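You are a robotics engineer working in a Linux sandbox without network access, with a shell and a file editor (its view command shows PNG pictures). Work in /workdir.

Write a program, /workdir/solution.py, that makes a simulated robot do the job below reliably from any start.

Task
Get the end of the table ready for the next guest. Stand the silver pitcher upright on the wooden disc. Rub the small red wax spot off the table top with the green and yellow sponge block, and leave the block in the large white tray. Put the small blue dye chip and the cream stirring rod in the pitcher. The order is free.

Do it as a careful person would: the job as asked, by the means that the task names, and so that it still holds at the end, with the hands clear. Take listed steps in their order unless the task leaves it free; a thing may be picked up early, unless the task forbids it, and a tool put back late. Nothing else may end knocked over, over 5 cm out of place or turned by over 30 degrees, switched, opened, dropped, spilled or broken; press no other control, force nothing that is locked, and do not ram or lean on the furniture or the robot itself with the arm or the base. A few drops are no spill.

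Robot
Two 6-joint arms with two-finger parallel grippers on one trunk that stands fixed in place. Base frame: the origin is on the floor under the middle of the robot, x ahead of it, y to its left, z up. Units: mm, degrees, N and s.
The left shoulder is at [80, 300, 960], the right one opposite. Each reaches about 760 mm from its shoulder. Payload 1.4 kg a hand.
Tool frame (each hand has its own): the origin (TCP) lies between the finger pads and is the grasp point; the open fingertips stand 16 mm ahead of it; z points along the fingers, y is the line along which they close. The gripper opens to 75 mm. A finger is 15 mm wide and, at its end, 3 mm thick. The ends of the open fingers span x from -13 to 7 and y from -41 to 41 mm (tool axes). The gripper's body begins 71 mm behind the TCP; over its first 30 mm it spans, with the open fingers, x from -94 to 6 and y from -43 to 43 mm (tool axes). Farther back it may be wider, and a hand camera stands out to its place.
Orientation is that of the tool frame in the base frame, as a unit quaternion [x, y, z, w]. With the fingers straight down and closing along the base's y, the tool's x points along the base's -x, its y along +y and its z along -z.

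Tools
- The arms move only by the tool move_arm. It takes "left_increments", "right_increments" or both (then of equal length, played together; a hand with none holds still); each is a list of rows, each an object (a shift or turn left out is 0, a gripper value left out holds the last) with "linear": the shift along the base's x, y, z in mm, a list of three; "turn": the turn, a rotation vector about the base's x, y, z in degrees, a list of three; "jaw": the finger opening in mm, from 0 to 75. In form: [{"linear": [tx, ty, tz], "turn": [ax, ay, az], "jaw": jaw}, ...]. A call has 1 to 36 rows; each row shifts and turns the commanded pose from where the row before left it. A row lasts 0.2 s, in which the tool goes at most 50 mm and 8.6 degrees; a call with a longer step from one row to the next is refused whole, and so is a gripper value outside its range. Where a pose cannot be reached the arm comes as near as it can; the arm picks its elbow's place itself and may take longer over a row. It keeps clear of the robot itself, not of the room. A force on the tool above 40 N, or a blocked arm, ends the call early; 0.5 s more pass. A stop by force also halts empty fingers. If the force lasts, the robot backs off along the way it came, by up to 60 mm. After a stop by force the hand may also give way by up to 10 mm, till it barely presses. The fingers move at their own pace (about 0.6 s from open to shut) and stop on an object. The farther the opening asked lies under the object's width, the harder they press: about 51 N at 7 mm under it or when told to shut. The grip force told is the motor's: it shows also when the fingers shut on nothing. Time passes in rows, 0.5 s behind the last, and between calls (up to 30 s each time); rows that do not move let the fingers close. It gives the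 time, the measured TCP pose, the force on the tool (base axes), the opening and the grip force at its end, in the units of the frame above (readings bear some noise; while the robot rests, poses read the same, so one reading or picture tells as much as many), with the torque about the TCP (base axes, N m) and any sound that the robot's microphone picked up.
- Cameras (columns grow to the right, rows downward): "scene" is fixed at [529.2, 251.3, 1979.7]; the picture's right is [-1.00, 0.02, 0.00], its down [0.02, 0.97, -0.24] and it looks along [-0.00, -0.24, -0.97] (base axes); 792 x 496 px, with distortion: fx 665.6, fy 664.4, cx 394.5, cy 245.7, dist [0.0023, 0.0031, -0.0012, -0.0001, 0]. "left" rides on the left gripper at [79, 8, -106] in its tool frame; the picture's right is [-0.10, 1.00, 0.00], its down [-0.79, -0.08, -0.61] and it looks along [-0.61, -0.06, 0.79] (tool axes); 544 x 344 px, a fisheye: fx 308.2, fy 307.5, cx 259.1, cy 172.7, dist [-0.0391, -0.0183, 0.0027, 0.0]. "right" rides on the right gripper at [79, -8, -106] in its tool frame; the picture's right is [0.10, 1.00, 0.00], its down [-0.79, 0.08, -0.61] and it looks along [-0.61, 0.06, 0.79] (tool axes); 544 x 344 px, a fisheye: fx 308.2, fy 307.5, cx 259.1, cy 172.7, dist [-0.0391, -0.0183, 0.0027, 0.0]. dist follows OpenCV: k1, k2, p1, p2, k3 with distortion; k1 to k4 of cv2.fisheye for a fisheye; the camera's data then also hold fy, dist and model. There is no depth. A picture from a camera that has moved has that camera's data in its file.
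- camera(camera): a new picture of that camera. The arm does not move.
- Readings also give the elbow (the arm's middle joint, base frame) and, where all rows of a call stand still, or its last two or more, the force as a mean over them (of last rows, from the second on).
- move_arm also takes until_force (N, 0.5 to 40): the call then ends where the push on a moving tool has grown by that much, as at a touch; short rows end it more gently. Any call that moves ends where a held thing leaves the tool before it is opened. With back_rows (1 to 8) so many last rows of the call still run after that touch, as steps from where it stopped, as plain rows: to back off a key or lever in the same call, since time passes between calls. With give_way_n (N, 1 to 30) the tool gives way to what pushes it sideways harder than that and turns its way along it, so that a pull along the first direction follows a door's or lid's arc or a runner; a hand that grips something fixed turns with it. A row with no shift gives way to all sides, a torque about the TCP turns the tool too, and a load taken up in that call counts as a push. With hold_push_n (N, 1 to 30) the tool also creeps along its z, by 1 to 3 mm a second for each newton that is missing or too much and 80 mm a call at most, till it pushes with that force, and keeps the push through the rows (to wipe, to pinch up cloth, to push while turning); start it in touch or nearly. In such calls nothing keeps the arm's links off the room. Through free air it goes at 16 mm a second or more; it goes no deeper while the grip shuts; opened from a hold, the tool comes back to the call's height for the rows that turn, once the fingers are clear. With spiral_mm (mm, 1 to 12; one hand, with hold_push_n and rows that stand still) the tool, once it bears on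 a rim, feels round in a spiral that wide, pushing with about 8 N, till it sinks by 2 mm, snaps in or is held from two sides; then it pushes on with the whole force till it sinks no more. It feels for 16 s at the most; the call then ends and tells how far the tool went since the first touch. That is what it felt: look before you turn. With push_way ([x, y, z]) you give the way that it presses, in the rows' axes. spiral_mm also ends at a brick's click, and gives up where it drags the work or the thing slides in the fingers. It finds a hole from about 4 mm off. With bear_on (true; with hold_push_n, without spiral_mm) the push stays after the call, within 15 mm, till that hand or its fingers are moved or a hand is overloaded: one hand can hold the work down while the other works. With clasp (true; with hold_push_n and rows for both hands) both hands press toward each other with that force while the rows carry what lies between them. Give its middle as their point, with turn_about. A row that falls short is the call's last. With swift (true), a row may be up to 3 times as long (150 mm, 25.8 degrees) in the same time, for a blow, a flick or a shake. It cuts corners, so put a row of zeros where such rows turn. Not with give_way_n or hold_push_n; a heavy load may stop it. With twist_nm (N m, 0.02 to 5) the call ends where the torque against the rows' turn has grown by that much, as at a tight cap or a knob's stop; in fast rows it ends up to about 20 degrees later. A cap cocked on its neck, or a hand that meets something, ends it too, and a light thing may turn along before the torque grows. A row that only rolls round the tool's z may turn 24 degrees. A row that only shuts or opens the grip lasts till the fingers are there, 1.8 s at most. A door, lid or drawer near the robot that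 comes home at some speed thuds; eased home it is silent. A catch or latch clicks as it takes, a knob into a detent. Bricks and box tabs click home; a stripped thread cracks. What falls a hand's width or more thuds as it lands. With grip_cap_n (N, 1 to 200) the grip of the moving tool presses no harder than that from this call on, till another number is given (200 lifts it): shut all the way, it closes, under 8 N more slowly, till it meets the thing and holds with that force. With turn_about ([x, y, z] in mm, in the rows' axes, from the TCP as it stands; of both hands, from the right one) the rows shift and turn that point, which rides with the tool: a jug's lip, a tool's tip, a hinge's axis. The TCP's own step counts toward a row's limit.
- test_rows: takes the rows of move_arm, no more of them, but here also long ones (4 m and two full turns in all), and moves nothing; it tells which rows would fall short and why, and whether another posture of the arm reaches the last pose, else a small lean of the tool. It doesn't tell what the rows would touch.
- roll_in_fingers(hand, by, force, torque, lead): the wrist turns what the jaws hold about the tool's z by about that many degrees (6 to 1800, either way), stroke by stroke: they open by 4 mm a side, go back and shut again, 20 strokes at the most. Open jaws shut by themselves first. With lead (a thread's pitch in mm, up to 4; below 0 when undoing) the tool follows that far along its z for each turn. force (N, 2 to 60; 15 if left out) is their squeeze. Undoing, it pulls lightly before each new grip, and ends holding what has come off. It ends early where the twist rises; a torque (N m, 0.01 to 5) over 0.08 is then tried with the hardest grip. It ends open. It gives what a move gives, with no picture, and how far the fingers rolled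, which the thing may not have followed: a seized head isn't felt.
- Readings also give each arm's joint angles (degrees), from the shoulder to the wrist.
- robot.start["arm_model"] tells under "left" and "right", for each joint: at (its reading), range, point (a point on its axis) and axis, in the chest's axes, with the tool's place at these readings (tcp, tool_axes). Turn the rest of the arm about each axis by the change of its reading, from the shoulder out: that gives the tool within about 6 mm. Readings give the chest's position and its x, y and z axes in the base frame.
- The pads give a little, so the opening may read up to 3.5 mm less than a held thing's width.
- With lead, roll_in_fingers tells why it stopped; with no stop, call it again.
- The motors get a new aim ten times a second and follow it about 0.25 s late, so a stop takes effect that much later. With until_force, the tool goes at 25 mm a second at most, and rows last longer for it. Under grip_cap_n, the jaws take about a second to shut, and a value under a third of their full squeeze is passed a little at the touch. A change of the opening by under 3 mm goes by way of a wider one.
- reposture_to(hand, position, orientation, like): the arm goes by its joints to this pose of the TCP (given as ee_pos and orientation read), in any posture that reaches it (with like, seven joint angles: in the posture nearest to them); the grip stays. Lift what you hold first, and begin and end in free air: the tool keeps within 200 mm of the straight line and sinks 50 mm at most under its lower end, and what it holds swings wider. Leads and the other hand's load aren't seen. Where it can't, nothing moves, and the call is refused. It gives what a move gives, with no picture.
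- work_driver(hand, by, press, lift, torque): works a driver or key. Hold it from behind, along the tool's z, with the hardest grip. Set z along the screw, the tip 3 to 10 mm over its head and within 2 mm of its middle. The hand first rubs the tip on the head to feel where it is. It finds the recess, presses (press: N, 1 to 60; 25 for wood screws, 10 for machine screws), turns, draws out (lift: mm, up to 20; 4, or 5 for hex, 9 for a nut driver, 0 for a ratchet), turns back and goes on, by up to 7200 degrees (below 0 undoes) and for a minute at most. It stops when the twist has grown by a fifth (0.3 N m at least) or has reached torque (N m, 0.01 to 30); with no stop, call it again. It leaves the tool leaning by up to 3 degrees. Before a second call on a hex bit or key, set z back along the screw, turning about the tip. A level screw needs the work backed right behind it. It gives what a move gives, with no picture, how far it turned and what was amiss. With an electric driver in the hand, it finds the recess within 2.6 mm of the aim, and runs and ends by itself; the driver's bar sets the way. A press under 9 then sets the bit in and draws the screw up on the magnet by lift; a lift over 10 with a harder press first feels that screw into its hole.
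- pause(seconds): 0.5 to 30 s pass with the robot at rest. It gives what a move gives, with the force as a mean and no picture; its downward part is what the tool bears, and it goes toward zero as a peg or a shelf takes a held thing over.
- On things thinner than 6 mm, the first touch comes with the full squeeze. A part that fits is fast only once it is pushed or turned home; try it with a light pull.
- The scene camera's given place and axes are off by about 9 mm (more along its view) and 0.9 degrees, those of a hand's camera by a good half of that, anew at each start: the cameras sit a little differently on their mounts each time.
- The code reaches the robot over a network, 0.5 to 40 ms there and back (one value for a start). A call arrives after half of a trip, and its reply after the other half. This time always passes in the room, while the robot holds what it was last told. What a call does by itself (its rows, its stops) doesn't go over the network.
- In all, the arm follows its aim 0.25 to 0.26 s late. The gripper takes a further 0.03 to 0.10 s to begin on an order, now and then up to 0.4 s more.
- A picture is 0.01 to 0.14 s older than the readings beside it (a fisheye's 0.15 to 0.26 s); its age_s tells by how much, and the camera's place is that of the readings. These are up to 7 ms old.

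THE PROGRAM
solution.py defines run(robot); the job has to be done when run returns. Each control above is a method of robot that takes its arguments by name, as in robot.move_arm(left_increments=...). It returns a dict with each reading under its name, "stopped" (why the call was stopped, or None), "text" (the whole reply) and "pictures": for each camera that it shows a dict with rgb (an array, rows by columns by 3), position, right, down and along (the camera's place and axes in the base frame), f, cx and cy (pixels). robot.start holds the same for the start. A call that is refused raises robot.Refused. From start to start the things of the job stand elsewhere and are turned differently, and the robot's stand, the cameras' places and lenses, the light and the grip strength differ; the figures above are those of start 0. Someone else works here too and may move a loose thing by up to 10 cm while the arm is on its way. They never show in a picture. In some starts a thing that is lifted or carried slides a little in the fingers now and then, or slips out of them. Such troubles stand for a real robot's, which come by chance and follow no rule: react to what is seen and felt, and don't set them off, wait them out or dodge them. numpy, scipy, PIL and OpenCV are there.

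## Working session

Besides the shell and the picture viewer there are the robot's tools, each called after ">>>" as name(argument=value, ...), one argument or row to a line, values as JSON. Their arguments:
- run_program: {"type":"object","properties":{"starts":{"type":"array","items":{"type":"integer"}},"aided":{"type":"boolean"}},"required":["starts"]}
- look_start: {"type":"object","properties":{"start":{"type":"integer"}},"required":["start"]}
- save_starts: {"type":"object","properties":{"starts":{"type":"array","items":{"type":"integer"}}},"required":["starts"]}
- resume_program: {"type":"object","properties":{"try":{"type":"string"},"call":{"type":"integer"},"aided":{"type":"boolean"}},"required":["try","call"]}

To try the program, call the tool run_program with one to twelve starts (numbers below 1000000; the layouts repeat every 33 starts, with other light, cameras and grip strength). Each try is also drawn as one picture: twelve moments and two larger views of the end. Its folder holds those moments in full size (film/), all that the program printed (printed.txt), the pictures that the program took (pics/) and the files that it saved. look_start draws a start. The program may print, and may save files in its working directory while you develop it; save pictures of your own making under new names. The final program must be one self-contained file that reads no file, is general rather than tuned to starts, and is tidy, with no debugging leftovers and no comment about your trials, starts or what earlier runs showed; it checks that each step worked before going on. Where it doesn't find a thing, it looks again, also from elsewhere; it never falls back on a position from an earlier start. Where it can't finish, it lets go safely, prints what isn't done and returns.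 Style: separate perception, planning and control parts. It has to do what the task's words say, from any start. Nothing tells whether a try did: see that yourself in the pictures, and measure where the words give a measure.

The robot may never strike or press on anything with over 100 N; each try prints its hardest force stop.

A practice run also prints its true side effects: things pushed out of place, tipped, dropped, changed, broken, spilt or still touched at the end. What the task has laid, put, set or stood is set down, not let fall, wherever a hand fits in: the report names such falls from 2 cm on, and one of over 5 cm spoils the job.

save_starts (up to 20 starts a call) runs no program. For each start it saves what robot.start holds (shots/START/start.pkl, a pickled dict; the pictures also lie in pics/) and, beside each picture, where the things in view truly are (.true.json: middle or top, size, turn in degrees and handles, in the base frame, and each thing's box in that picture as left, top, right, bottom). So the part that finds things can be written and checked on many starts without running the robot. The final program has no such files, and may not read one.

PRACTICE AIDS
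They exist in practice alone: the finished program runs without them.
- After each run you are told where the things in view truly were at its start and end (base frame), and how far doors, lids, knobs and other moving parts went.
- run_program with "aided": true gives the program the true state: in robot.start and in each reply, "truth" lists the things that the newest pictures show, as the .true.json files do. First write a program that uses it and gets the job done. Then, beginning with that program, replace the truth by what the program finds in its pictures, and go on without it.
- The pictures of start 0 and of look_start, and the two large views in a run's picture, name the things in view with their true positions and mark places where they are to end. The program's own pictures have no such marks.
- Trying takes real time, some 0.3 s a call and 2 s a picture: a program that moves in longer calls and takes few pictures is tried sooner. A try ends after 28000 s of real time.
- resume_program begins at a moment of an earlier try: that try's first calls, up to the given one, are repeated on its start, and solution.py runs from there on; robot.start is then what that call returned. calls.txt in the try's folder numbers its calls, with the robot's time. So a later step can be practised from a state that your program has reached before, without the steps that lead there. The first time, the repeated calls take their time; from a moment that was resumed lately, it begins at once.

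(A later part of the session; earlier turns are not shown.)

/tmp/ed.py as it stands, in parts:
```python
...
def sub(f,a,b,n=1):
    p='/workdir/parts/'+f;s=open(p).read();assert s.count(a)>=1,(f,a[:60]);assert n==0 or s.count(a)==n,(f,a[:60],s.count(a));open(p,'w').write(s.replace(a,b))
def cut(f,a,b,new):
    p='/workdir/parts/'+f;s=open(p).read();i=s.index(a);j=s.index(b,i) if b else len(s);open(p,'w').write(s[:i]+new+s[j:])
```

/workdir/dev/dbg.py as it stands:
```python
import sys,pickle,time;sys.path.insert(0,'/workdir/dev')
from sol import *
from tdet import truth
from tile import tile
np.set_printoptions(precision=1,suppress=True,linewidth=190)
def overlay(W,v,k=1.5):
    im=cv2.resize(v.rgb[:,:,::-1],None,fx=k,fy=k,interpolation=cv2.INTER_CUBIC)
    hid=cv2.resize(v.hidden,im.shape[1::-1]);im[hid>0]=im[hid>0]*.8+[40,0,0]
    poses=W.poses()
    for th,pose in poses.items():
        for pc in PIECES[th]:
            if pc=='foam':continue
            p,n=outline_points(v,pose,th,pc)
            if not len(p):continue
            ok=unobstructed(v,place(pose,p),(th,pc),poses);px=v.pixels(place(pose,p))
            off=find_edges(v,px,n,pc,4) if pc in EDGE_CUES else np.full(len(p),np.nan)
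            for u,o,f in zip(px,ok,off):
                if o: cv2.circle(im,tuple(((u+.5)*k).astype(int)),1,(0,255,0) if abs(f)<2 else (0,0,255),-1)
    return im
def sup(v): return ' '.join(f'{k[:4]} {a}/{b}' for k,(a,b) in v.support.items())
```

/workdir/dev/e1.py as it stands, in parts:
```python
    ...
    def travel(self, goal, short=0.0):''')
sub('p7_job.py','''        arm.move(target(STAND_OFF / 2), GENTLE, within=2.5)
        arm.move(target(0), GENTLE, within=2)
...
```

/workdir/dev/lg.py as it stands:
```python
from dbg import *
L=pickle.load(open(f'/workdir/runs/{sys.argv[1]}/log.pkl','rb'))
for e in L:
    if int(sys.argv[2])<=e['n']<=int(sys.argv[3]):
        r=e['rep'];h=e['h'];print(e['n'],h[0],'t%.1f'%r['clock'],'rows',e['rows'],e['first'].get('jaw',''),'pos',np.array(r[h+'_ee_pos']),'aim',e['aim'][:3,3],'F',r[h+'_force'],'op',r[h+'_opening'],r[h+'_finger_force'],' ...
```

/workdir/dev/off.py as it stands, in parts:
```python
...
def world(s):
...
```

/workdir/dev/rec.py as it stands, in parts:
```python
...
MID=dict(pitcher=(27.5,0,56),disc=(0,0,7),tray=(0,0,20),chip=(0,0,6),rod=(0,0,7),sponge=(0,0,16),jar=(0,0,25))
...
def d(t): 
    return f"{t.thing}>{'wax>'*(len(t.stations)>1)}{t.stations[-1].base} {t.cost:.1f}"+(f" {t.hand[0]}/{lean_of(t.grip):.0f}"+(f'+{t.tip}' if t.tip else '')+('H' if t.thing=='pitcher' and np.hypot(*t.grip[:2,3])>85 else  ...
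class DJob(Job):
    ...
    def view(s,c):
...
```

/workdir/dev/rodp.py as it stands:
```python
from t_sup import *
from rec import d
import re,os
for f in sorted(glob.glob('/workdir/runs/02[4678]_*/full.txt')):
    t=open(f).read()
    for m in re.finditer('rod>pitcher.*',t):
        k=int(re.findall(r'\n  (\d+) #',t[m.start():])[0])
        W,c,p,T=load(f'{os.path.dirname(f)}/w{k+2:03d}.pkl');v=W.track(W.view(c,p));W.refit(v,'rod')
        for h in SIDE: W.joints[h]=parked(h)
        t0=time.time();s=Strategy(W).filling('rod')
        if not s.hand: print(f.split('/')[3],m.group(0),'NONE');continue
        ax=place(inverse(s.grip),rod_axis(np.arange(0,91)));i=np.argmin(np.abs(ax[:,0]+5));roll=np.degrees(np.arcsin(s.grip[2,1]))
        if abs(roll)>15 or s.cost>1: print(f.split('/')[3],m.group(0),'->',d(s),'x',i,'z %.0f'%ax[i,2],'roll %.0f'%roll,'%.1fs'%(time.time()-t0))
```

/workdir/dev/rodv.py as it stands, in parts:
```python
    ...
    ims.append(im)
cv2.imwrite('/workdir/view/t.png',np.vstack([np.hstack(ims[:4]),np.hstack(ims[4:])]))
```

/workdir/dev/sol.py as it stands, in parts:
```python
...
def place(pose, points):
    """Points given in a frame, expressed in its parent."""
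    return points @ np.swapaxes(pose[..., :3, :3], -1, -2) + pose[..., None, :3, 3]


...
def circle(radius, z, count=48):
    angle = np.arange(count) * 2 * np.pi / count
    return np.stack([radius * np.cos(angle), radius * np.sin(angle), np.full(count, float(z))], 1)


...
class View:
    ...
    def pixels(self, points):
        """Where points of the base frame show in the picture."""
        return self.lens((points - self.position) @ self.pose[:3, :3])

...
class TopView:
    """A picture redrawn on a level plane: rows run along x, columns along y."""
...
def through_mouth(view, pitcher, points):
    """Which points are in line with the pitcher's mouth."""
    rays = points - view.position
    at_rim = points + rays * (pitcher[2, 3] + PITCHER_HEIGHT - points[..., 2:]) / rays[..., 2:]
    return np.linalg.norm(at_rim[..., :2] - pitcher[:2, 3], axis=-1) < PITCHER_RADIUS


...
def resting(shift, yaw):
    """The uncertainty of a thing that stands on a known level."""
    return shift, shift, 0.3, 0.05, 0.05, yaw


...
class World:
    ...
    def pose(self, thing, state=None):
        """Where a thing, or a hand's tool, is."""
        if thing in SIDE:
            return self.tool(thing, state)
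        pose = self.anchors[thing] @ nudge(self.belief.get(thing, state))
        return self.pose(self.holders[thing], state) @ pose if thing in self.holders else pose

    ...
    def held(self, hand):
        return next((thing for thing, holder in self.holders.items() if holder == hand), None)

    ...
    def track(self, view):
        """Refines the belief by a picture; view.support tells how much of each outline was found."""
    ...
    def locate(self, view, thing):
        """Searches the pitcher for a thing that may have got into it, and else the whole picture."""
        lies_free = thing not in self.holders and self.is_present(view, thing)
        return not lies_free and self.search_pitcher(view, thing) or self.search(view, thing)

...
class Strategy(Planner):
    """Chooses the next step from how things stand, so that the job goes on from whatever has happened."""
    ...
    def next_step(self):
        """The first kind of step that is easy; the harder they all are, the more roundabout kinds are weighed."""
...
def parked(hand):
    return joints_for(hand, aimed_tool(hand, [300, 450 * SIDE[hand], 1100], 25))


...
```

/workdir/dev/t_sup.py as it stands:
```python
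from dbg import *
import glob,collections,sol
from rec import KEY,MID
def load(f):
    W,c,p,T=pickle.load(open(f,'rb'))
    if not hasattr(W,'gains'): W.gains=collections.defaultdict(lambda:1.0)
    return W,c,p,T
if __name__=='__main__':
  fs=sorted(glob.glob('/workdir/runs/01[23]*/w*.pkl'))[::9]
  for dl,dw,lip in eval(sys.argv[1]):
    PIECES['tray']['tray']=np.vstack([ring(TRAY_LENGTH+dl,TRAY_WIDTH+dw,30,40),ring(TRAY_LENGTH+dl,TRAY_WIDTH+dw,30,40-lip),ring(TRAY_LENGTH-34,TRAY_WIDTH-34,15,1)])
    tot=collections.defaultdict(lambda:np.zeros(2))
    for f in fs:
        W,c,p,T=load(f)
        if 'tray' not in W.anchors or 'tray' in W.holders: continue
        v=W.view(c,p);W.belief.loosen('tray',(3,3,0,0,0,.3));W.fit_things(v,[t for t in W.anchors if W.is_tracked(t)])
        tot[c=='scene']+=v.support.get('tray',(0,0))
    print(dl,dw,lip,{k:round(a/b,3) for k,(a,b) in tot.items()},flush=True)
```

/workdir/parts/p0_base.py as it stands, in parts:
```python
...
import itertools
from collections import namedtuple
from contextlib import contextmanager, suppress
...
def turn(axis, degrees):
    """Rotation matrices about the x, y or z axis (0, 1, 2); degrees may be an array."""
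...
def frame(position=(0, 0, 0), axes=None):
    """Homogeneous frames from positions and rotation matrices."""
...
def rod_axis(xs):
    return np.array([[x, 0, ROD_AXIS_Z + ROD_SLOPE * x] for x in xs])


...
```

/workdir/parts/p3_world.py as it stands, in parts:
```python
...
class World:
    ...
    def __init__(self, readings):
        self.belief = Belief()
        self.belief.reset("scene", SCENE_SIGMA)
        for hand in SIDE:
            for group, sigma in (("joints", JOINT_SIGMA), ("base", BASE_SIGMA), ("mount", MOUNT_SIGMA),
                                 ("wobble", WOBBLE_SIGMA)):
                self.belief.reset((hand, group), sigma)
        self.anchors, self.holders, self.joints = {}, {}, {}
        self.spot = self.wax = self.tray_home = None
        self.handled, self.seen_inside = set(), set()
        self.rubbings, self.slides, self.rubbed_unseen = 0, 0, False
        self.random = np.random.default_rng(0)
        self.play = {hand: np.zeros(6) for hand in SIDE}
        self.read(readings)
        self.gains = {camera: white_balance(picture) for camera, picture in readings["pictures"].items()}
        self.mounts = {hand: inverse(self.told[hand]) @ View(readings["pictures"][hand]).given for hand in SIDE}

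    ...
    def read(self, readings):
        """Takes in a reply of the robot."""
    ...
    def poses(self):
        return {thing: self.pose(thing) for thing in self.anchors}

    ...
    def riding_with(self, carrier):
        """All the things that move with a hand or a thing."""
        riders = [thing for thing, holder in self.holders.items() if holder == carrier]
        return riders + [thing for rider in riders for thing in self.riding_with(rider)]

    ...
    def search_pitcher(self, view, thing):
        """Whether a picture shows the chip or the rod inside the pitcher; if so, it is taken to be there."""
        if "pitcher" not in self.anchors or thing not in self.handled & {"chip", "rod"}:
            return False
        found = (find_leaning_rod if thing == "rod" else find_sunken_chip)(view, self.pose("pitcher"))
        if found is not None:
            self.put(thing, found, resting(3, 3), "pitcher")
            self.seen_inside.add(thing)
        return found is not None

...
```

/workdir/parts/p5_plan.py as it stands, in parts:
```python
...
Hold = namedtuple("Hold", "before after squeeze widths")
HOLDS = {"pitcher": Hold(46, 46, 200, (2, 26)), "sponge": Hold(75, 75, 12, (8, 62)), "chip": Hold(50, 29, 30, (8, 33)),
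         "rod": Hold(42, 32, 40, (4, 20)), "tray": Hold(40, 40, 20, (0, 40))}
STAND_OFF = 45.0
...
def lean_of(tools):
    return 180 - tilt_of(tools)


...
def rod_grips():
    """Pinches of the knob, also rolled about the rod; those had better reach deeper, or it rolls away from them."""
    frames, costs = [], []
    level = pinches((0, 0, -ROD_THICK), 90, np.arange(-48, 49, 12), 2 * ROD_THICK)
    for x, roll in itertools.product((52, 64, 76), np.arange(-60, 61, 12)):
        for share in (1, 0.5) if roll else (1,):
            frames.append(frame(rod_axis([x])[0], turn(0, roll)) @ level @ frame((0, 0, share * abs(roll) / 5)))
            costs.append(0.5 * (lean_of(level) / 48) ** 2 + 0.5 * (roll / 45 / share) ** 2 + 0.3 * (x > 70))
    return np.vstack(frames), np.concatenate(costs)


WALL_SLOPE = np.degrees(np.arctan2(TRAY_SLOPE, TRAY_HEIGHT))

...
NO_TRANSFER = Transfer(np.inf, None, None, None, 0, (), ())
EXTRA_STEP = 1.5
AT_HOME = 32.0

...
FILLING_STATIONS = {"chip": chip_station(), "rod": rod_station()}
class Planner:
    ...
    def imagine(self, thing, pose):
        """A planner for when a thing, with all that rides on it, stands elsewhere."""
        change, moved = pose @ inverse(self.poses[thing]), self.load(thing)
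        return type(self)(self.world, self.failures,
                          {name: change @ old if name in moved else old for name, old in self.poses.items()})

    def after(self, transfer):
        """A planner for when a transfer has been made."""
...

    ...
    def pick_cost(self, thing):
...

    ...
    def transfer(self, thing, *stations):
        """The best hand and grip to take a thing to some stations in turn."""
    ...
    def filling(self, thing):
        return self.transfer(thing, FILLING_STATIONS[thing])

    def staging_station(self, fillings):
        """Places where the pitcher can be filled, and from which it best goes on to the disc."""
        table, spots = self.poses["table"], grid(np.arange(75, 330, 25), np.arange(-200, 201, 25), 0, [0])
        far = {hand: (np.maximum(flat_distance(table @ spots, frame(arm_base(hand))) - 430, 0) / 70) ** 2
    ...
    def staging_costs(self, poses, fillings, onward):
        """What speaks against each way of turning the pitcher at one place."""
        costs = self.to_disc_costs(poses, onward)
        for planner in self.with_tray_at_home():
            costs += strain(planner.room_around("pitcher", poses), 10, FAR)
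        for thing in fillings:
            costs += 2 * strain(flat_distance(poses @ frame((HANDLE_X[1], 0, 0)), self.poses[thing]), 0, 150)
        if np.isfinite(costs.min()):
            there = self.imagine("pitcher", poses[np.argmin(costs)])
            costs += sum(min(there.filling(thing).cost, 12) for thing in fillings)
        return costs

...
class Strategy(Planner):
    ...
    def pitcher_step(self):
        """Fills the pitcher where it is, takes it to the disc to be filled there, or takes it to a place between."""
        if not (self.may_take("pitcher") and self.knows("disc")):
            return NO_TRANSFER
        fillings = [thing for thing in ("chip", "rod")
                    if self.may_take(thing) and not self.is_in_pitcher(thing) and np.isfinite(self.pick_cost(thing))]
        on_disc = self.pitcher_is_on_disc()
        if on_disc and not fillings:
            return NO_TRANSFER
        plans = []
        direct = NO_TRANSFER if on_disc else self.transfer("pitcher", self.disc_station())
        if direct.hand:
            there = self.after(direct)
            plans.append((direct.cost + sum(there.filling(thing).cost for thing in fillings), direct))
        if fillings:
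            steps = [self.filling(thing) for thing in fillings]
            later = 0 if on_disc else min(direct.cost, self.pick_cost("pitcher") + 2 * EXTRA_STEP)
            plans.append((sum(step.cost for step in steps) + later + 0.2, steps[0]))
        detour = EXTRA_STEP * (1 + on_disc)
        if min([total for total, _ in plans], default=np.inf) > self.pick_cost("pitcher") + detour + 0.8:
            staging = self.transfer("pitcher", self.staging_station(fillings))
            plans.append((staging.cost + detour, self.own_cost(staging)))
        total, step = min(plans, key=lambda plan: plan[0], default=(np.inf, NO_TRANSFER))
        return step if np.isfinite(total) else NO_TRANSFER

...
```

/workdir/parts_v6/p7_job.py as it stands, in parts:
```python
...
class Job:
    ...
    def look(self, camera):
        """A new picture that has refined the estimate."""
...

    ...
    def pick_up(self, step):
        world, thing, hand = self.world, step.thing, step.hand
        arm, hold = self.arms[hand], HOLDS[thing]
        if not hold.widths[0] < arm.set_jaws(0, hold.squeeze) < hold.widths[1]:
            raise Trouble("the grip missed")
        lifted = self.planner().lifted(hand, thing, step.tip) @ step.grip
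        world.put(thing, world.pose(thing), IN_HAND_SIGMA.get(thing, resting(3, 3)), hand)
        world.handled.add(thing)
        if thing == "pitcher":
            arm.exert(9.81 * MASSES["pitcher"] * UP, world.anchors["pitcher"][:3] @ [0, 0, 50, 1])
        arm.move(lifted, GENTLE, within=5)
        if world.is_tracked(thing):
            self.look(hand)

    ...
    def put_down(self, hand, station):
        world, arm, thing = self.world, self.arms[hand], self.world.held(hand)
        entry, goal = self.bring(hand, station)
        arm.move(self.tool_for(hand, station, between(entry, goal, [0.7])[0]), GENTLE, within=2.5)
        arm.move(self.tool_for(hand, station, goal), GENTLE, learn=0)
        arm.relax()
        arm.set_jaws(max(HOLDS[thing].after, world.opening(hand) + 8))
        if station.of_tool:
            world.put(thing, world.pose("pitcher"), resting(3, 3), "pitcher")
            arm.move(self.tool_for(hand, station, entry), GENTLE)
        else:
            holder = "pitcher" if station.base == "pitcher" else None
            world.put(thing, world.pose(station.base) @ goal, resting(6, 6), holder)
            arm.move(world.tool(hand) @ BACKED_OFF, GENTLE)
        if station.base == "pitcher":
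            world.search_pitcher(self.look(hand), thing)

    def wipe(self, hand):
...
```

```bash
cd /workdir/dev; sed -n 1,25p ../parts/p0_base.py; python3 - <<'E'
from ed import *
cut('p5_plan.py','''        for share in (1, 0.5) if roll else (1,):''','''    return np.vstack(frames), np.concatenate(costs)


WALL_SLOPE''','''        deeper = max(abs(roll) - 12, 0) / 4
        for share in (1, 0.5) if deeper else (1,):
            frames.append(frame(rod_axis([x])[0], turn(0, roll)) @ level @ frame((0, 0, share * deeper)))
            costs.append(0.5 * (lean_of(level) / 48) ** 2 + 0.5 * (roll / 45 / share) ** 2 + 0.3 * (x > 70))
''')
sub('p5_plan.py','"rod": Hold(42, 32, 40, (4, 20))','"rod": Hold(37, 32, 40, (4, 20))')
sub('p5_plan.py','''EXTRA_STEP = 1.5
''','''EXTRA_STEP, HOPELESS = 1.5, 25.0
''')
sub('p5_plan.py','''        return self.transfer(thing, FILLING_STATIONS[thing])
''','''        return self.transfer(thing, FILLING_STATIONS[thing])

    def filling_cost(self, fillings):
        return sum(min(self.filling(thing).cost, HOPELESS) for thing in fillings)
''')
sub('p5_plan.py','''            there = self.imagine("pitcher", poses[np.argmin(costs)])
            costs += sum(min(there.filling(thing).cost, 12) for thing in fillings)
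''','''            costs += self.imagine("pitcher", poses[np.argmin(costs)]).filling_cost(fillings)
''')
cut('p5_plan.py','''        if direct.hand:
            there = self.after(direct)''','''        if min([total for total''','''        if direct.hand:
            plans.append((direct.cost + self.after(direct).filling_cost(fillings), direct))
        steps = [step for step in map(self.filling, fillings) if step.hand]
        if steps or on_disc:
            later = 0 if on_disc else min(direct.cost, self.pick_cost("pitcher") + 2 * EXTRA_STEP)
            here = sum(step.cost for step in steps) + HOPELESS * (len(fillings) - len(steps))
            plans.append((here + later + 0.2, steps[0] if steps else NO_TRANSFER))
        detour = EXTRA_STEP * (1 + on_disc + max(self.world.lifts["pitcher"] - 2, 0) ** 2)
''')
sub('p3_world.py','self.handled, self.seen_inside = set(), set()','self.lifts, self.seen_inside = Counter(), set()')
sub('p3_world.py','thing not in self.handled & {"chip", "rod"}:','thing not in ("chip", "rod") or not self.lifts[thing]:')
sub('p7_job.py','world.handled.add(thing)','world.lifts[thing] += 1')
sub('p7_job.py','''            world.search_pitcher(self.look(hand), thing)
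''','''            view = self.look(hand)
            for inside in world.riding_with("pitcher"):
                world.search_pitcher(view, inside)
''')
sub('p0_base.py','from collections import namedtuple','from collections import Counter, namedtuple')
s=open('t_sup.py').read().replace("    return W,c,p,T","    if not hasattr(W,'lifts'): W.lifts=collections.Counter(W.handled)\n    return W,c,p,T",1);open('t_sup.py','w').write(s)
E
python3 build.py; python3 lint.py; grep -n handled *.py | grep -v "^sol\|t_sup" | cut -c1-150; python3 rodp.py; cat t_str.py; cat both.sh
```

```text
"""Gets the end of the table ready for the next guest.

The wax spot is rubbed off with the sponge, the sponge is left in the tray, the dye chip and the
stirring rod go into the pitcher, and the pitcher is stood on the wooden disc.

Parts: geometry, perception, planning, control, and the job itself.  Units are mm, degrees and N.
"""
import copy
import itertools
from collections import namedtuple
from contextlib import contextmanager, suppress

import cv2
import numpy as np
from scipy.spatial import ConvexHull
from scipy.spatial.transform import Rotation

# ======================================================================================
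# Geometry: frames, the arms and the shapes of the things
# ======================================================================================

UP = np.array([0.0, 0.0, 1.0])
SIDE = {"left": 1, "right": -1}


unused []
dups set()
attrs never read set()
t_agree.py:12:    if c not in SIDE or 'table' not in W.anchors or not hasattr(W,'handled') and 0: continue
024_start23487 rod>pitcher 3.5 l/38 -> rod>pitcher 3.3 l/38 x 77 z 4 roll -36 0.4s
027_start42000 rod>pitcher 2.6 l/38 -> rod>pitcher 2.9 l/38 x 77 z 4 roll -36 0.3s
027_start42006 rod>pitcher 3.5 l/38 -> rod>pitcher 3.2 l/38 x 77 z 4 roll -36 0.3s
028_start42013 rod>pitcher 2.6 l/38 -> rod>pitcher 2.3 l/38 x 77 z 4 roll -36 0.4s
028_start42015 rod>pitcher 1.2 l/49 -> rod>pitcher 3.1 l/38+10 x 77 z 4 roll -36 0.4s
028_start42015 rod>pitcher 1.8 l/49 -> rod>pitcher 3.2 l/49 x 77 z 1 roll -48 0.3s
028_start42015 rod>pitcher 11.0 l/52+10 -> rod>pitcher 13.6 l/52+10 x 68 z 7 roll -48 0.1s
028_start42022 rod>pitcher 2.8 l/38 -> rod>pitcher 2.6 l/38 x 77 z 4 roll -36 0.3s
from off import *
from t_plan import d
def sim(W,n=14):
    W.spot=W.wax=np.array([[96.,-48,0]]);W.seen_inside={'chip','rod'};W.tray_home=inverse(W.pose('table'))@W.pose('tray');o=[];hist=[W.poses()]
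    for i in range(n):
        S=Strategy(W)
        if not S.undone(): break
        t=S.next_step()
        if not t.hand: o.append('STUCK '+str(S.undone()));break
        st=t.stations[-1];g=S.poses[st.base]@st.goals[t.choices[-1]]
        o.append(f"{t.thing[:3]}>{'wax>'*(len(t.stations)>1)}{st.base[:3]} {d(t)}"+(f"z{st.goals[t.choices[0]][2,3]:.0f}" if st.of_tool else '')+(f" {flat_distance(g,S.poses['tray']):.0f}mm" if t.thing=='tray' else ''))
        if len(t.stations)>1: W.wax=W.wax[:0]
        if st.base=='pitcher': W.put(t.thing,g if t.thing=='rod' else S.poses['pitcher'],resting(1,1),'pitcher')
        else:
            A=S.after(t)
            if t.thing=='tray': o[-1]+=f' miss{tray_gap(A.poses["tray"],S.poses["table"]@st.entries[t.choices[0]]):.0f}';W.slides+=1
            for k in S.load(t.thing):
                if k not in W.holders: W.put(k,A.poses[k],resting(1,1))
        hist.append(W.poses())
    else: o.append('LOOP')
    return o,hist
if __name__=='__main__':
  for s in eval(sys.argv[1]):
    t0=time.process_time();o,_=sim(world(s))
    print(s,' | '.join(o),f'{time.process_time()-t0:.0f}s',flush=True)
#!/bin/bash
cd /workdir/dev; export OMP_NUM_THREADS=1 OPENBLAS_NUM_THREADS=1
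python3 $1 "${2:-list(range(33))}[0::2]" "${@:3}" > /tmp/a.txt 2>&1 & python3 $1 "${2:-list(range(33))}[1::2]" "${@:3}" > /tmp/b.txt 2>&1; wait; cat /tmp/a.txt /tmp/b.txt | sort -n -s
```

```bash
cd /workdir/dev; cat > q.py <<'E'
from t_sup import *
from rec import d
for k in (71,79,95):
    W,c,p,T=load(f'/workdir/runs/028_start42015/w{k:03d}.pkl')
    if W.held('left'): print(k,'held');continue
    for h in SIDE: W.joints[h]=parked(h)
    for i in range(5):
        S=Strategy(W);s=S.next_step();print(k,d(s) if s.hand else None)
        if not s.hand or s.thing!='pitcher':break
        W.put('pitcher',S.after(s).poses['pitcher'],resting(1,1));W.lifts['pitcher']+=1
W,c,p,T=load(f'/workdir/runs/028_start42021/w062.pkl');v=W.track(W.view(c,p));print(W.search_pitcher(v,'chip'))
x,y,z=W.pose('pitcher')[:3,3];top=TopView(v,z+CHIP_HEIGHT,1.5,(x-70,x+70),(y-70,y+70));b=top.cue('blue')*through_mouth(v,W.pose('pitcher'),top.points);print(b.max(),[(t,(b>t).sum()*2.25) for t in (.03,.04,.05,.06)])
E
python3 q.py; grep -v "NOTE None" ../runs/028_start42019/full.txt | sed -n '/STEP #46/,/STEP #79/p;/STEP #165/,/STEP #183/p' | cut -c1-200;python3 lg.py 028_start42019 170 182 | cut -c1-170
```

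```text
71 pitcher>disc 0.0 r/62H
71 None
79 pitcher>disc 0.0 r/62H
79 None
95 pitcher>disc 0.0 r/62H
95 None
True
0.10803569 [(0.03, np.float64(144.0)), (0.04, np.float64(119.25)), (0.05, np.float64(101.25)), (0.06, np.float64(78.75))]
STEP #46 t89 pitcher>table 1.6 r/54+10
  16 #49 t103 right tabl 12/28 tray 21/21 pitc 41/57 disc 26/27 chip 27/30 rod 33/41 | pit(2,-4,-0) dis(0,-3,-0) tra(-2,-3,0) chi(-0,-1,0) rod(0,-1,0) spo(1,-2,-0) jar(-4,-3,0)
  17 #50 t103 scene tabl 62/62 tray 59/60 pitc 38/53 disc 37/37 chip 14/14 rod 42/47 spon 11/14 | pit(2,-4,-0) dis(0,-3,-0) tra(-2,-3,0) chi(0,-2,0) rod(0,-2,0) spo(1,-1,-0) jar(-4,-3,0)
  18 #52 t105 right tabl 11/21 tray 18/18 pitc 49/81 disc 25/26 chip 23/34 rod 38/39 | pit(2,-4,-0) dis(0,-4,-0) tra(-2,-3,0) chi(0,-1,0) rod(0,-2,0) spo(1,-1,-0) jar(-4,-3,-0)
  19 #53 t105 scene tabl 64/64 tray 53/54 pitc 35/48 disc 37/37 chip 14/14 rod 41/46 spon 5/5 | pit(2,-4,-0) dis(0,-3,-0) tra(-2,-3,0) chi(0,-1,0) rod(1,-2,0) spo(1,-1,-0) jar(-4,-3,-0)
     grip err [ 2.1 -0.   1.4] 0.5 force [ 1.5 -0.2 -1. ]
  20 #64 t123 right tabl 12/22 disc 26/27 rod 37/43 pitc 57/64 | pit(-2,-3,-6)tilt 13/12 dis(0,-4,-0) tra(-2,-3,0) chi(0,-1,0) rod(1,-2,0) spo(1,-1,-0) jar(-4,-3,-0)
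     held pitcher 5.0 56.4 [ 2.7  4.1 -4.6 -0.7 -1.3 -4.5]
With the pitcher: no place for it is in reach.
   RECOVER #64 no place for it is in reach
  21 #67 t129 right tabl 12/24 disc 9/9 rod 29/44 pitc 57/64 | pit(-1,-4,-3)tilt 1/1 dis(-0,-4,-0) tra(-2,-4,0) chi(0,-2,0) rod(0,-2,0) spo(1,-1,-0)
     held pitcher 5.0 56.6 [ 2.9  4.3 -4.8 -0.6 -1.4 -4.4]
  22 #68 t129 scene tabl 64/64 tray 61/63 disc 37/37 rod 39/44 spon 35/35 pitc 36/45 | pit(-1,-4,-4)tilt 1/1 dis(-0,-4,-0) tra(-2,-3,0) chi(-0,-2,0) rod(0,-2,0) spo(1,-2,-0)
     held pitcher 5.0 56.6 [ 2.9  3.8 -4.8 -0.4 -1.2 -4.4]
  23 #79 t150 scene tabl 74/74 tray 63/63 disc 37/37 rod 42/47 spon 35/35 pitc 47/56 | pit(-0,-3,-0) dis(1,-4,-0) tra(-2,-4,0) chi(1,-2,0) rod(1,-3,0) spo(1,-2,-0)
   after: pit(-0,-3,-0) dis(1,-4,-0) tra(-2,-4,0) chi(1,-2,0) rod(1,-3,0) spo(1,-2,-0) inside set() wax 0 
STEP #79 t150 sponge>tray 1.3 r/45
STEP #165 t305 pitcher>disc 0.0 l/48
  54 #168 t312 left tabl 24/25 tray 20/43 pitc 16/38 rod 0/16 | pit(-1,-3,-0) dis(-1,-4,-0) tra(-3,-3,0) rod(26,-2,-4) spo(-1,-2,0)
  55 #169 t312 scene tabl 68/68 tray 62/63 disc 37/37 pitc 46/56 spon 34/34 rod 5/10 | pit(-1,-3,-0) dis(-1,-4,-0) tra(-3,-3,0) rod(26,-2,-4) spo(-1,-2,0)
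  56 #171 t314 left tabl 22/28 tray 14/16 pitc 24/61 rod 8/15 | pit(-1,-3,-0) dis(-1,-4,-0) tra(-3,-3,0) rod(26,-2,-4) spo(-1,-2,0)
  57 #172 t314 scene tabl 65/65 tray 62/63 disc 37/37 pitc 43/52 spon 34/34 rod 5/10 | pit(-2,-3,-0) dis(-1,-4,-0) tra(-3,-3,0) rod(26,-1,-4) spo(-1,-2,0)
With the pitcher: the left hand does not get to its place.
   RECOVER #178 the left hand does not get to its place
   !! pouring pitcher moved [567.  80. 956.] -> [563.  74. 956.] before look 58
  58 #183 t334 scene tabl 74/74 tray 62/63 disc 37/37 pitc 33/56 spon 34/34 rod 0/10 | pit(3,3,-0) dis(-1,-4,-0) tra(-3,-3,0) rod(24,18,-4) spo(-1,-2,0)
   after: pit(-2,-4,-0) dis(-1,-4,-0) tra(-3,-3,0) rod(-1,-4,-0) spo(-1,-2,0) inside {'rod'} wax 0 offdisc 197
STEP #183 t334 pitcher>disc 0.0 l/48
170 l t313.6 rows 5  pos [ 502.4   68.9 1035.9] aim [ 494.2   97.1 1082.6] F [4.1, 0.1, 2.0] op 45.5 0.0 lean 47.9 
173 l t315.9 rows 7  pos [ 506.1   49.1 1019.4] aim [ 500.8   66.3 1035.4] F [1.3, 1.4, 1.3] op 46.0 0.2 lean 48.3 
174 l t317.2 rows 4  pos [ 506.5   50.4 1019.4] aim [ 505.7   47.  1010.2] F [-5.5, 1.2, -1.2] op 46.0 0.1 lean 48.0 
175 l t319.2 rows 7  pos [ 516.1   37.1 1009.3] aim [ 507.5   49.6 1013.1] F [0.6, 1.6, 3.1] op 45.9 0.3 lean 49.0 
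176 l t320.7 rows 5  pos [ 516.8   36.3 1008.1] aim [509.4  32.3 992.1] F [-4.0, 2.6, -0.1] op 45.9 0.8 lean 48.5 
177 l t322.2 rows 5  pos [ 513.3   34.9 1004. ] aim [507.6  30.6 993.5] F [-2.4, 2.5, 1.0] op 45.9 0.6 lean 48.3 
178 l t323.5 rows 4  pos [501.6  32.2 993.9] aim [498.7  29.5 985.2] F [-2.8, 1.7, -0.3] op 46.0 0.0 lean 46.6 
179 l t324.6 rows 3  pos [500.4  31.9 993.1] aim [497.9  27.7 988.5] F [1.3, 0.2, 2.0] op 46.0 0.0 lean 46.5 
180 l t326.1 rows 4  pos [498.5  32.1 992.7] aim [496.5  29.1 988.9] F [-0.4, 0.3, 0.5] op 61.9 0.1 lean 46.4 
181 l t328.6 rows 10  pos [ 493.9   32.3 1033.9] aim [495.   28.6 988.1] F [-6.7, 2.9, -3.1] op 61.9 0.0 lean 45.8 
182 l t333.5 rows 21  pos [ 300.9  448.5 1098.2] aim [ 493.8   28.6 1030.4] F [1.2, 1.1, 2.3] op 61.9 0.1 lean 24.0 
```

```bash
cd /workdir/dev; cat > lrod.py <<'E'
from t_sup import *
import re,os
ims=[];E=[]
for f in sorted(glob.glob('/workdir/runs/02[4678]_*/full.txt')):
    t=open(f).read();r=os.path.dirname(f)
    if 'rod>pitcher' not in t or '42015' in f: continue
    t=t[t.rindex('rod>pitcher'):];t=t[:t.index('after:')];ks=[int(k) for k in re.findall(r'\n  (\d+) #',t)]
    W,c,p,T=load(f'{r}/w{ks[-2]:03d}.pkl');v=W.track(W.view(c,p));W.search_pitcher(v,'rod');a=W.anchors['rod']
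    W,c,p,T=load(f'{r}/w{ks[-1]:03d}.pkl');W.anchors['rod']=a;before=W.pose('rod');v=W.track(W.view(c,p));ok=W.locate(v,'rod')
    x,y=v.pixels(place(W.pose('pitcher'),np.array([[0,0,110.]])))[0].astype(int)
    im=cv2.copyMakeBorder(p['rgb'][...,::-1],100,100,100,100,0)[y+36:y+164,x+36:x+164];im=cv2.resize(im,None,fx=1.75,fy=1.75,interpolation=cv2.INTER_CUBIC)
    for pose,col in ((before,(255,0,0)),(W.pose('rod'),(0,0,255))):
        for q in v.pixels(place(pose,rod_axis([-86,-40,0,40,88]))): cv2.circle(im,tuple(((q-[x-64,y-64]+.5)*1.75).astype(int).tolist()),2,col,-1)
    tr=[x for x in T if 'rod' in x['name']][0];tp=[x for x in T if 'pitcher' in x['name']][0]
    e=np.linalg.norm((place(W.pose('rod'),rod_axis([0]))[0]-tr['centre'])-(place(W.pose('pitcher'),np.array([MID['pitcher']],float))[0]-tp['centre']));E.append(e)
    cv2.putText(im,'%s %.0f'%(r.split('start')[1],e),(2,14),0,.5,(0,255,255),1);ims.append(im)
while len(ims)%8: ims.append(0*ims[0])
cv2.imwrite('/workdir/view/t.png',np.vstack([np.hstack(ims[i:i+8]) for i in range(0,len(ims),8)]));print(np.sort(E).round())
E
python3 lrod.py
```

```text
[ 2.  2.  2.  3.  3.  3.  3.  3.  3.  3.  4.  4.  5.  9. 10. 10. 11. 11. 11. 12. 18. 18. 18. 18. 19. 19. 19. 20. 20. 20. 22. 22. 25. 25. 26. 27. 28. 28. 33. 33. 33. 35. 36. 37.]
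```

View /workdir/view/t.png

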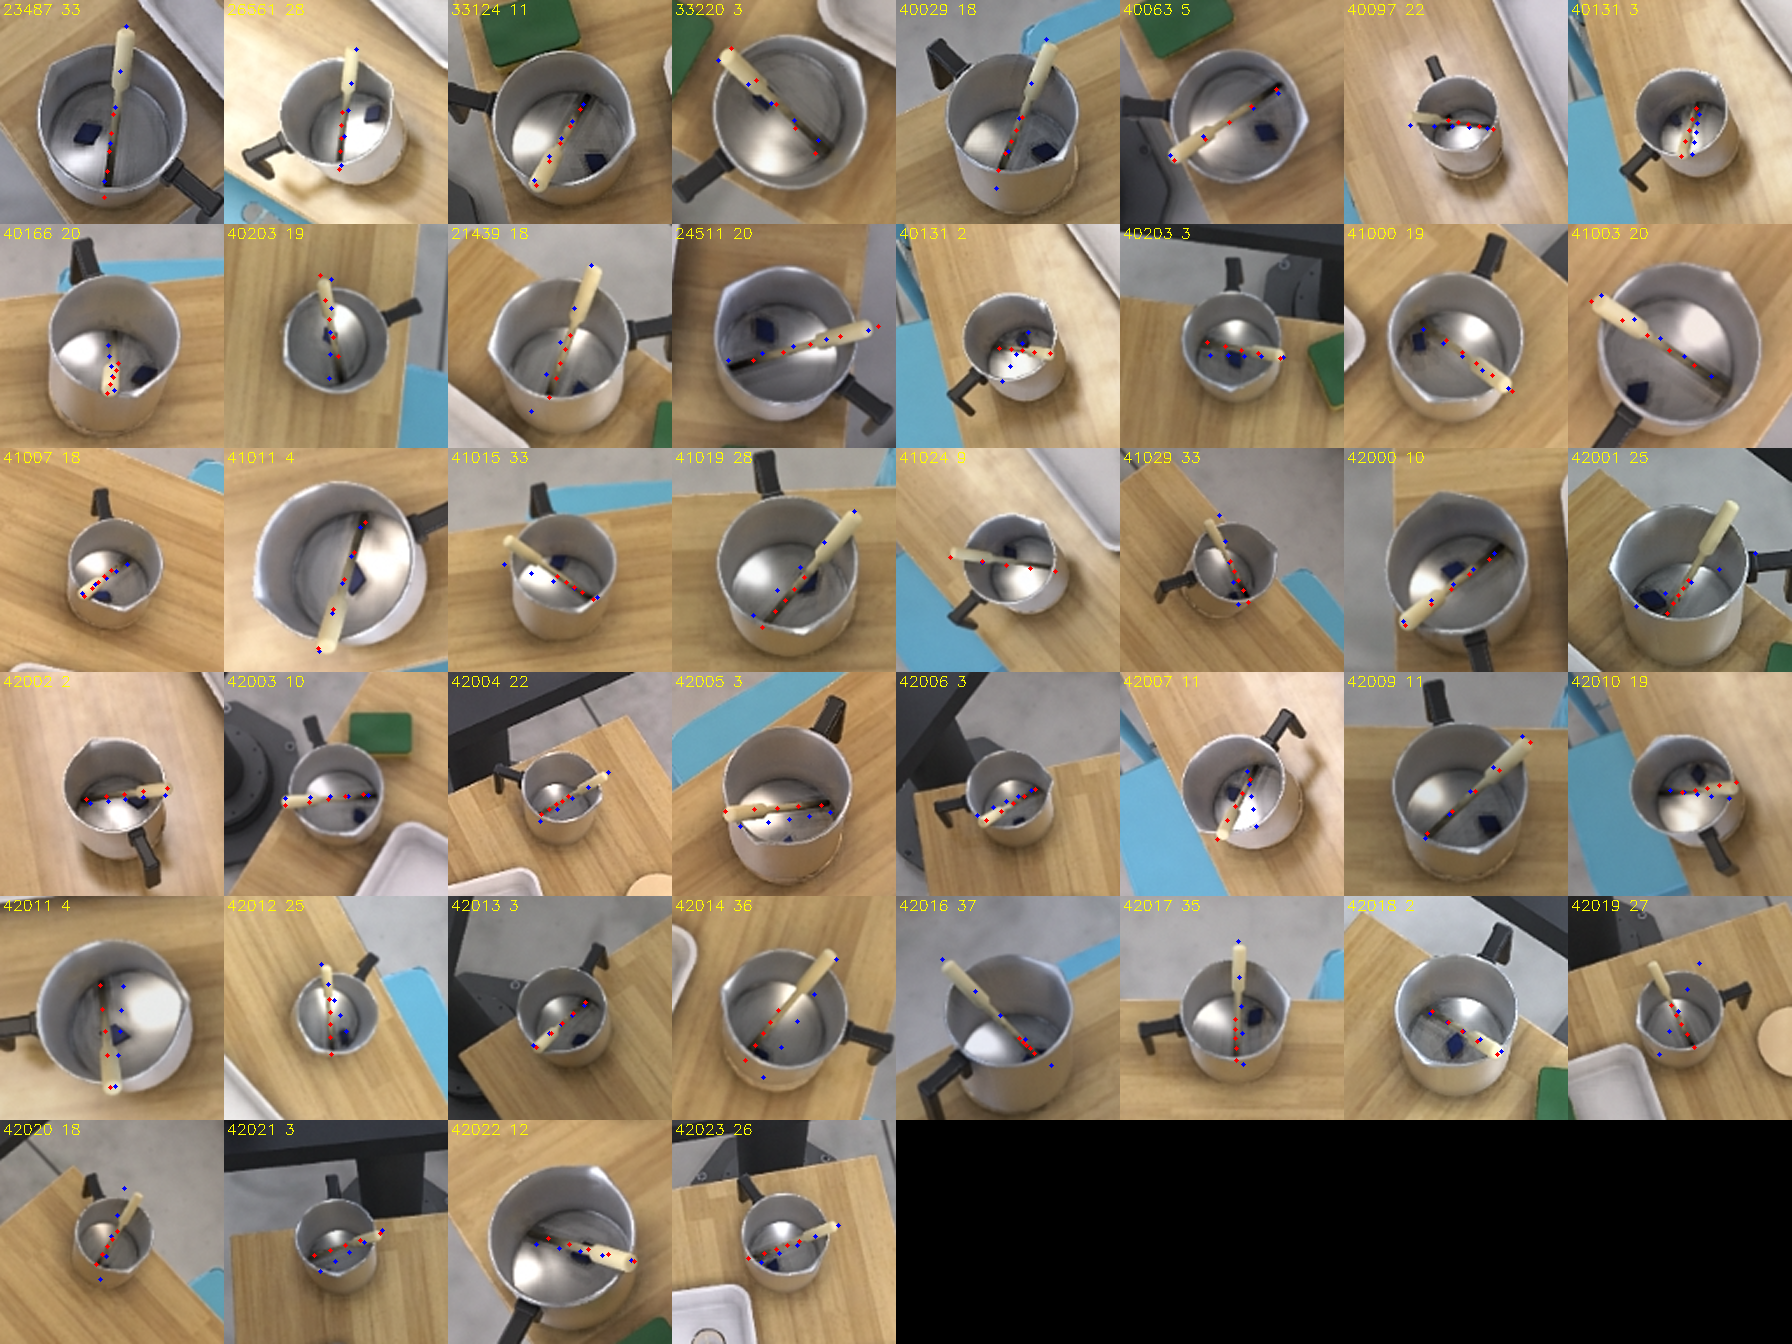

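```bash
cd /workdir; grep -n "def find_leaning_rod" -A60 parts/p1_see.py; cat dev/lrod.py
```

```text
319:def find_leaning_rod(view, pitcher):
320-    """The rod in the pitcher, where it shows as a warm stripe against the grey inside."""
321-    yaw, tip_x, askew = box(np.arange(0, 360, 5), (-48, -36, -24), (-16, -8, 0, 8, 16)).T
322-    at_rim = frame((PITCHER_RADIUS, 0, 0))
323-    turned = standing(0, 0, 0, yaw) @ at_rim @ standing(0, 0, 0, askew) @ inverse(at_rim)
324-    poses = pitcher @ turned @ leaning_rod(tip_x, 0)
325-    xs = np.arange(-70, ROD_HALF, 5.0)
326-    axis = place(poses, rod_axis(xs))
327-    across = unit(np.cross(poses[:, None, :3, 0], axis - view.position)) * np.where(xs > ROD_NECK, 13, 9)[:, None]
328-    middle, left, right = (view.sample(view.cues["wood"], view.pixels(axis + side * across)) for side in (0, 1, -1))
329-    seen = (np.clip((middle - np.maximum(left, right) - 0.02) / 0.06, 0, 1) * view.shows(axis)
330-            * through_mouth(view, pitcher, axis)).sum(1) * 5
331-    return poses[np.argmax(seen)] if seen.max() > 25 else None
332-
333-
334-def through_mouth(view, pitcher, points):
335-    """Which points are in line with the pitcher's mouth."""
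336-    rays = points - view.position
337-    at_rim = points + rays * (pitcher[2, 3] + PITCHER_HEIGHT - points[..., 2:]) / rays[..., 2:]
338-    return np.linalg.norm(at_rim[..., :2] - pitcher[:2, 3], axis=-1) < PITCHER_RADIUS
339-
340-
341-def find_sunken_chip(view, pitcher):
342-    """The pitcher's own pose if blue shows on its floor."""
343-    x, y, z = pitcher[:3, 3]
344-    top = TopView(view, z + CHIP_HEIGHT, 1.5, (x - 70, x + 70), (y - 70, y + 70))
345-    patches = top.blobs((top.cue("blue") > 0.06) & through_mouth(view, pitcher, top.points))
346-    return pitcher if any(len(patch) * top.step ** 2 > 40 for patch in patches) else None
347-
348-
349-def redness(view, table):
350-    """A view of the table top, and how much redder each of its points is than the wood."""
351-    top = TopView(view, TABLE_Z, 1.5, *window(table))
352-    red, wood = top.cue("red"), top.cue("wood")
353-    on_table = over_table(table, top.points, 4) & top.seen
354-    excess = red - 0.4 * wood
355-    return top, (excess - np.median(excess[on_table & (wood > 0.1)])) * on_table
356-
357-
358-def find_wax(view, table):
359-    """The points of the largest red spot on the table top."""
360-    top, excess = redness(view, table)
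361-    return max((p for p in top.blobs(excess > 0.05) if 60 < len(p) * top.step ** 2 < 5000), key=len, default=None)
362-
363-
364-def red_patches(view, table, middle):
365-    """The points of each patch, however small, that shows red as far around a place as rubbing can spread wax."""
366-    top, excess = redness(view, table)
367-    near = np.linalg.norm(top.points - middle, axis=-1) < 95
368-    red = excess > np.clip(cv2.blur(excess, (31, 31)) + 0.02, 0.02, 0.05)
369-    return [patch for patch in top.blobs(red & near) if len(patch) * top.step ** 2 > 10]
from t_sup import *
import re,os
ims=[];E=[]
for f in sorted(glob.glob('/workdir/runs/02[4678]_*/full.txt')):
    t=open(f).read();r=os.path.dirname(f)
    if 'rod>pitcher' not in t or '42015' in f: continue
    t=t[t.rindex('rod>pitcher'):];t=t[:t.index('after:')];ks=[int(k) for k in re.findall(r'\n  (\d+) #',t)]
    W,c,p,T=load(f'{r}/w{ks[-2]:03d}.pkl');v=W.track(W.view(c,p));W.search_pitcher(v,'rod');a=W.anchors['rod']
    W,c,p,T=load(f'{r}/w{ks[-1]:03d}.pkl');W.anchors['rod']=a;before=W.pose('rod');v=W.track(W.view(c,p));ok=W.locate(v,'rod')
    x,y=v.pixels(place(W.pose('pitcher'),np.array([[0,0,110.]])))[0].astype(int)
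    im=cv2.copyMakeBorder(p['rgb'][...,::-1],100,100,100,100,0)[y+36:y+164,x+36:x+164];im=cv2.resize(im,None,fx=1.75,fy=1.75,interpolation=cv2.INTER_CUBIC)
    for pose,col in ((before,(255,0,0)),(W.pose('rod'),(0,0,255))):
        for q in v.pixels(place(pose,rod_axis([-86,-40,0,40,88]))): cv2.circle(im,tuple(((q-[x-64,y-64]+.5)*1.75).astype(int).tolist()),2,col,-1)
    tr=[x for x in T if 'rod' in x['name']][0];tp=[x for x in T if 'pitcher' in x['name']][0]
    e=np.linalg.norm((place(W.pose('rod'),rod_axis([0]))[0]-tr['centre'])-(place(W.pose('pitcher'),np.array([MID['pitcher']],float))[0]-tp['centre']));E.append(e)
    cv2.putText(im,'%s %.0f'%(r.split('start')[1],e),(2,14),0,.5,(0,255,255),1);ims.append(im)
while len(ims)%8: ims.append(0*ims[0])
cv2.imwrite('/workdir/view/t.png',np.vstack([np.hstack(ims[i:i+8]) for i in range(0,len(ims),8)]));print(np.sort(E).round())
```

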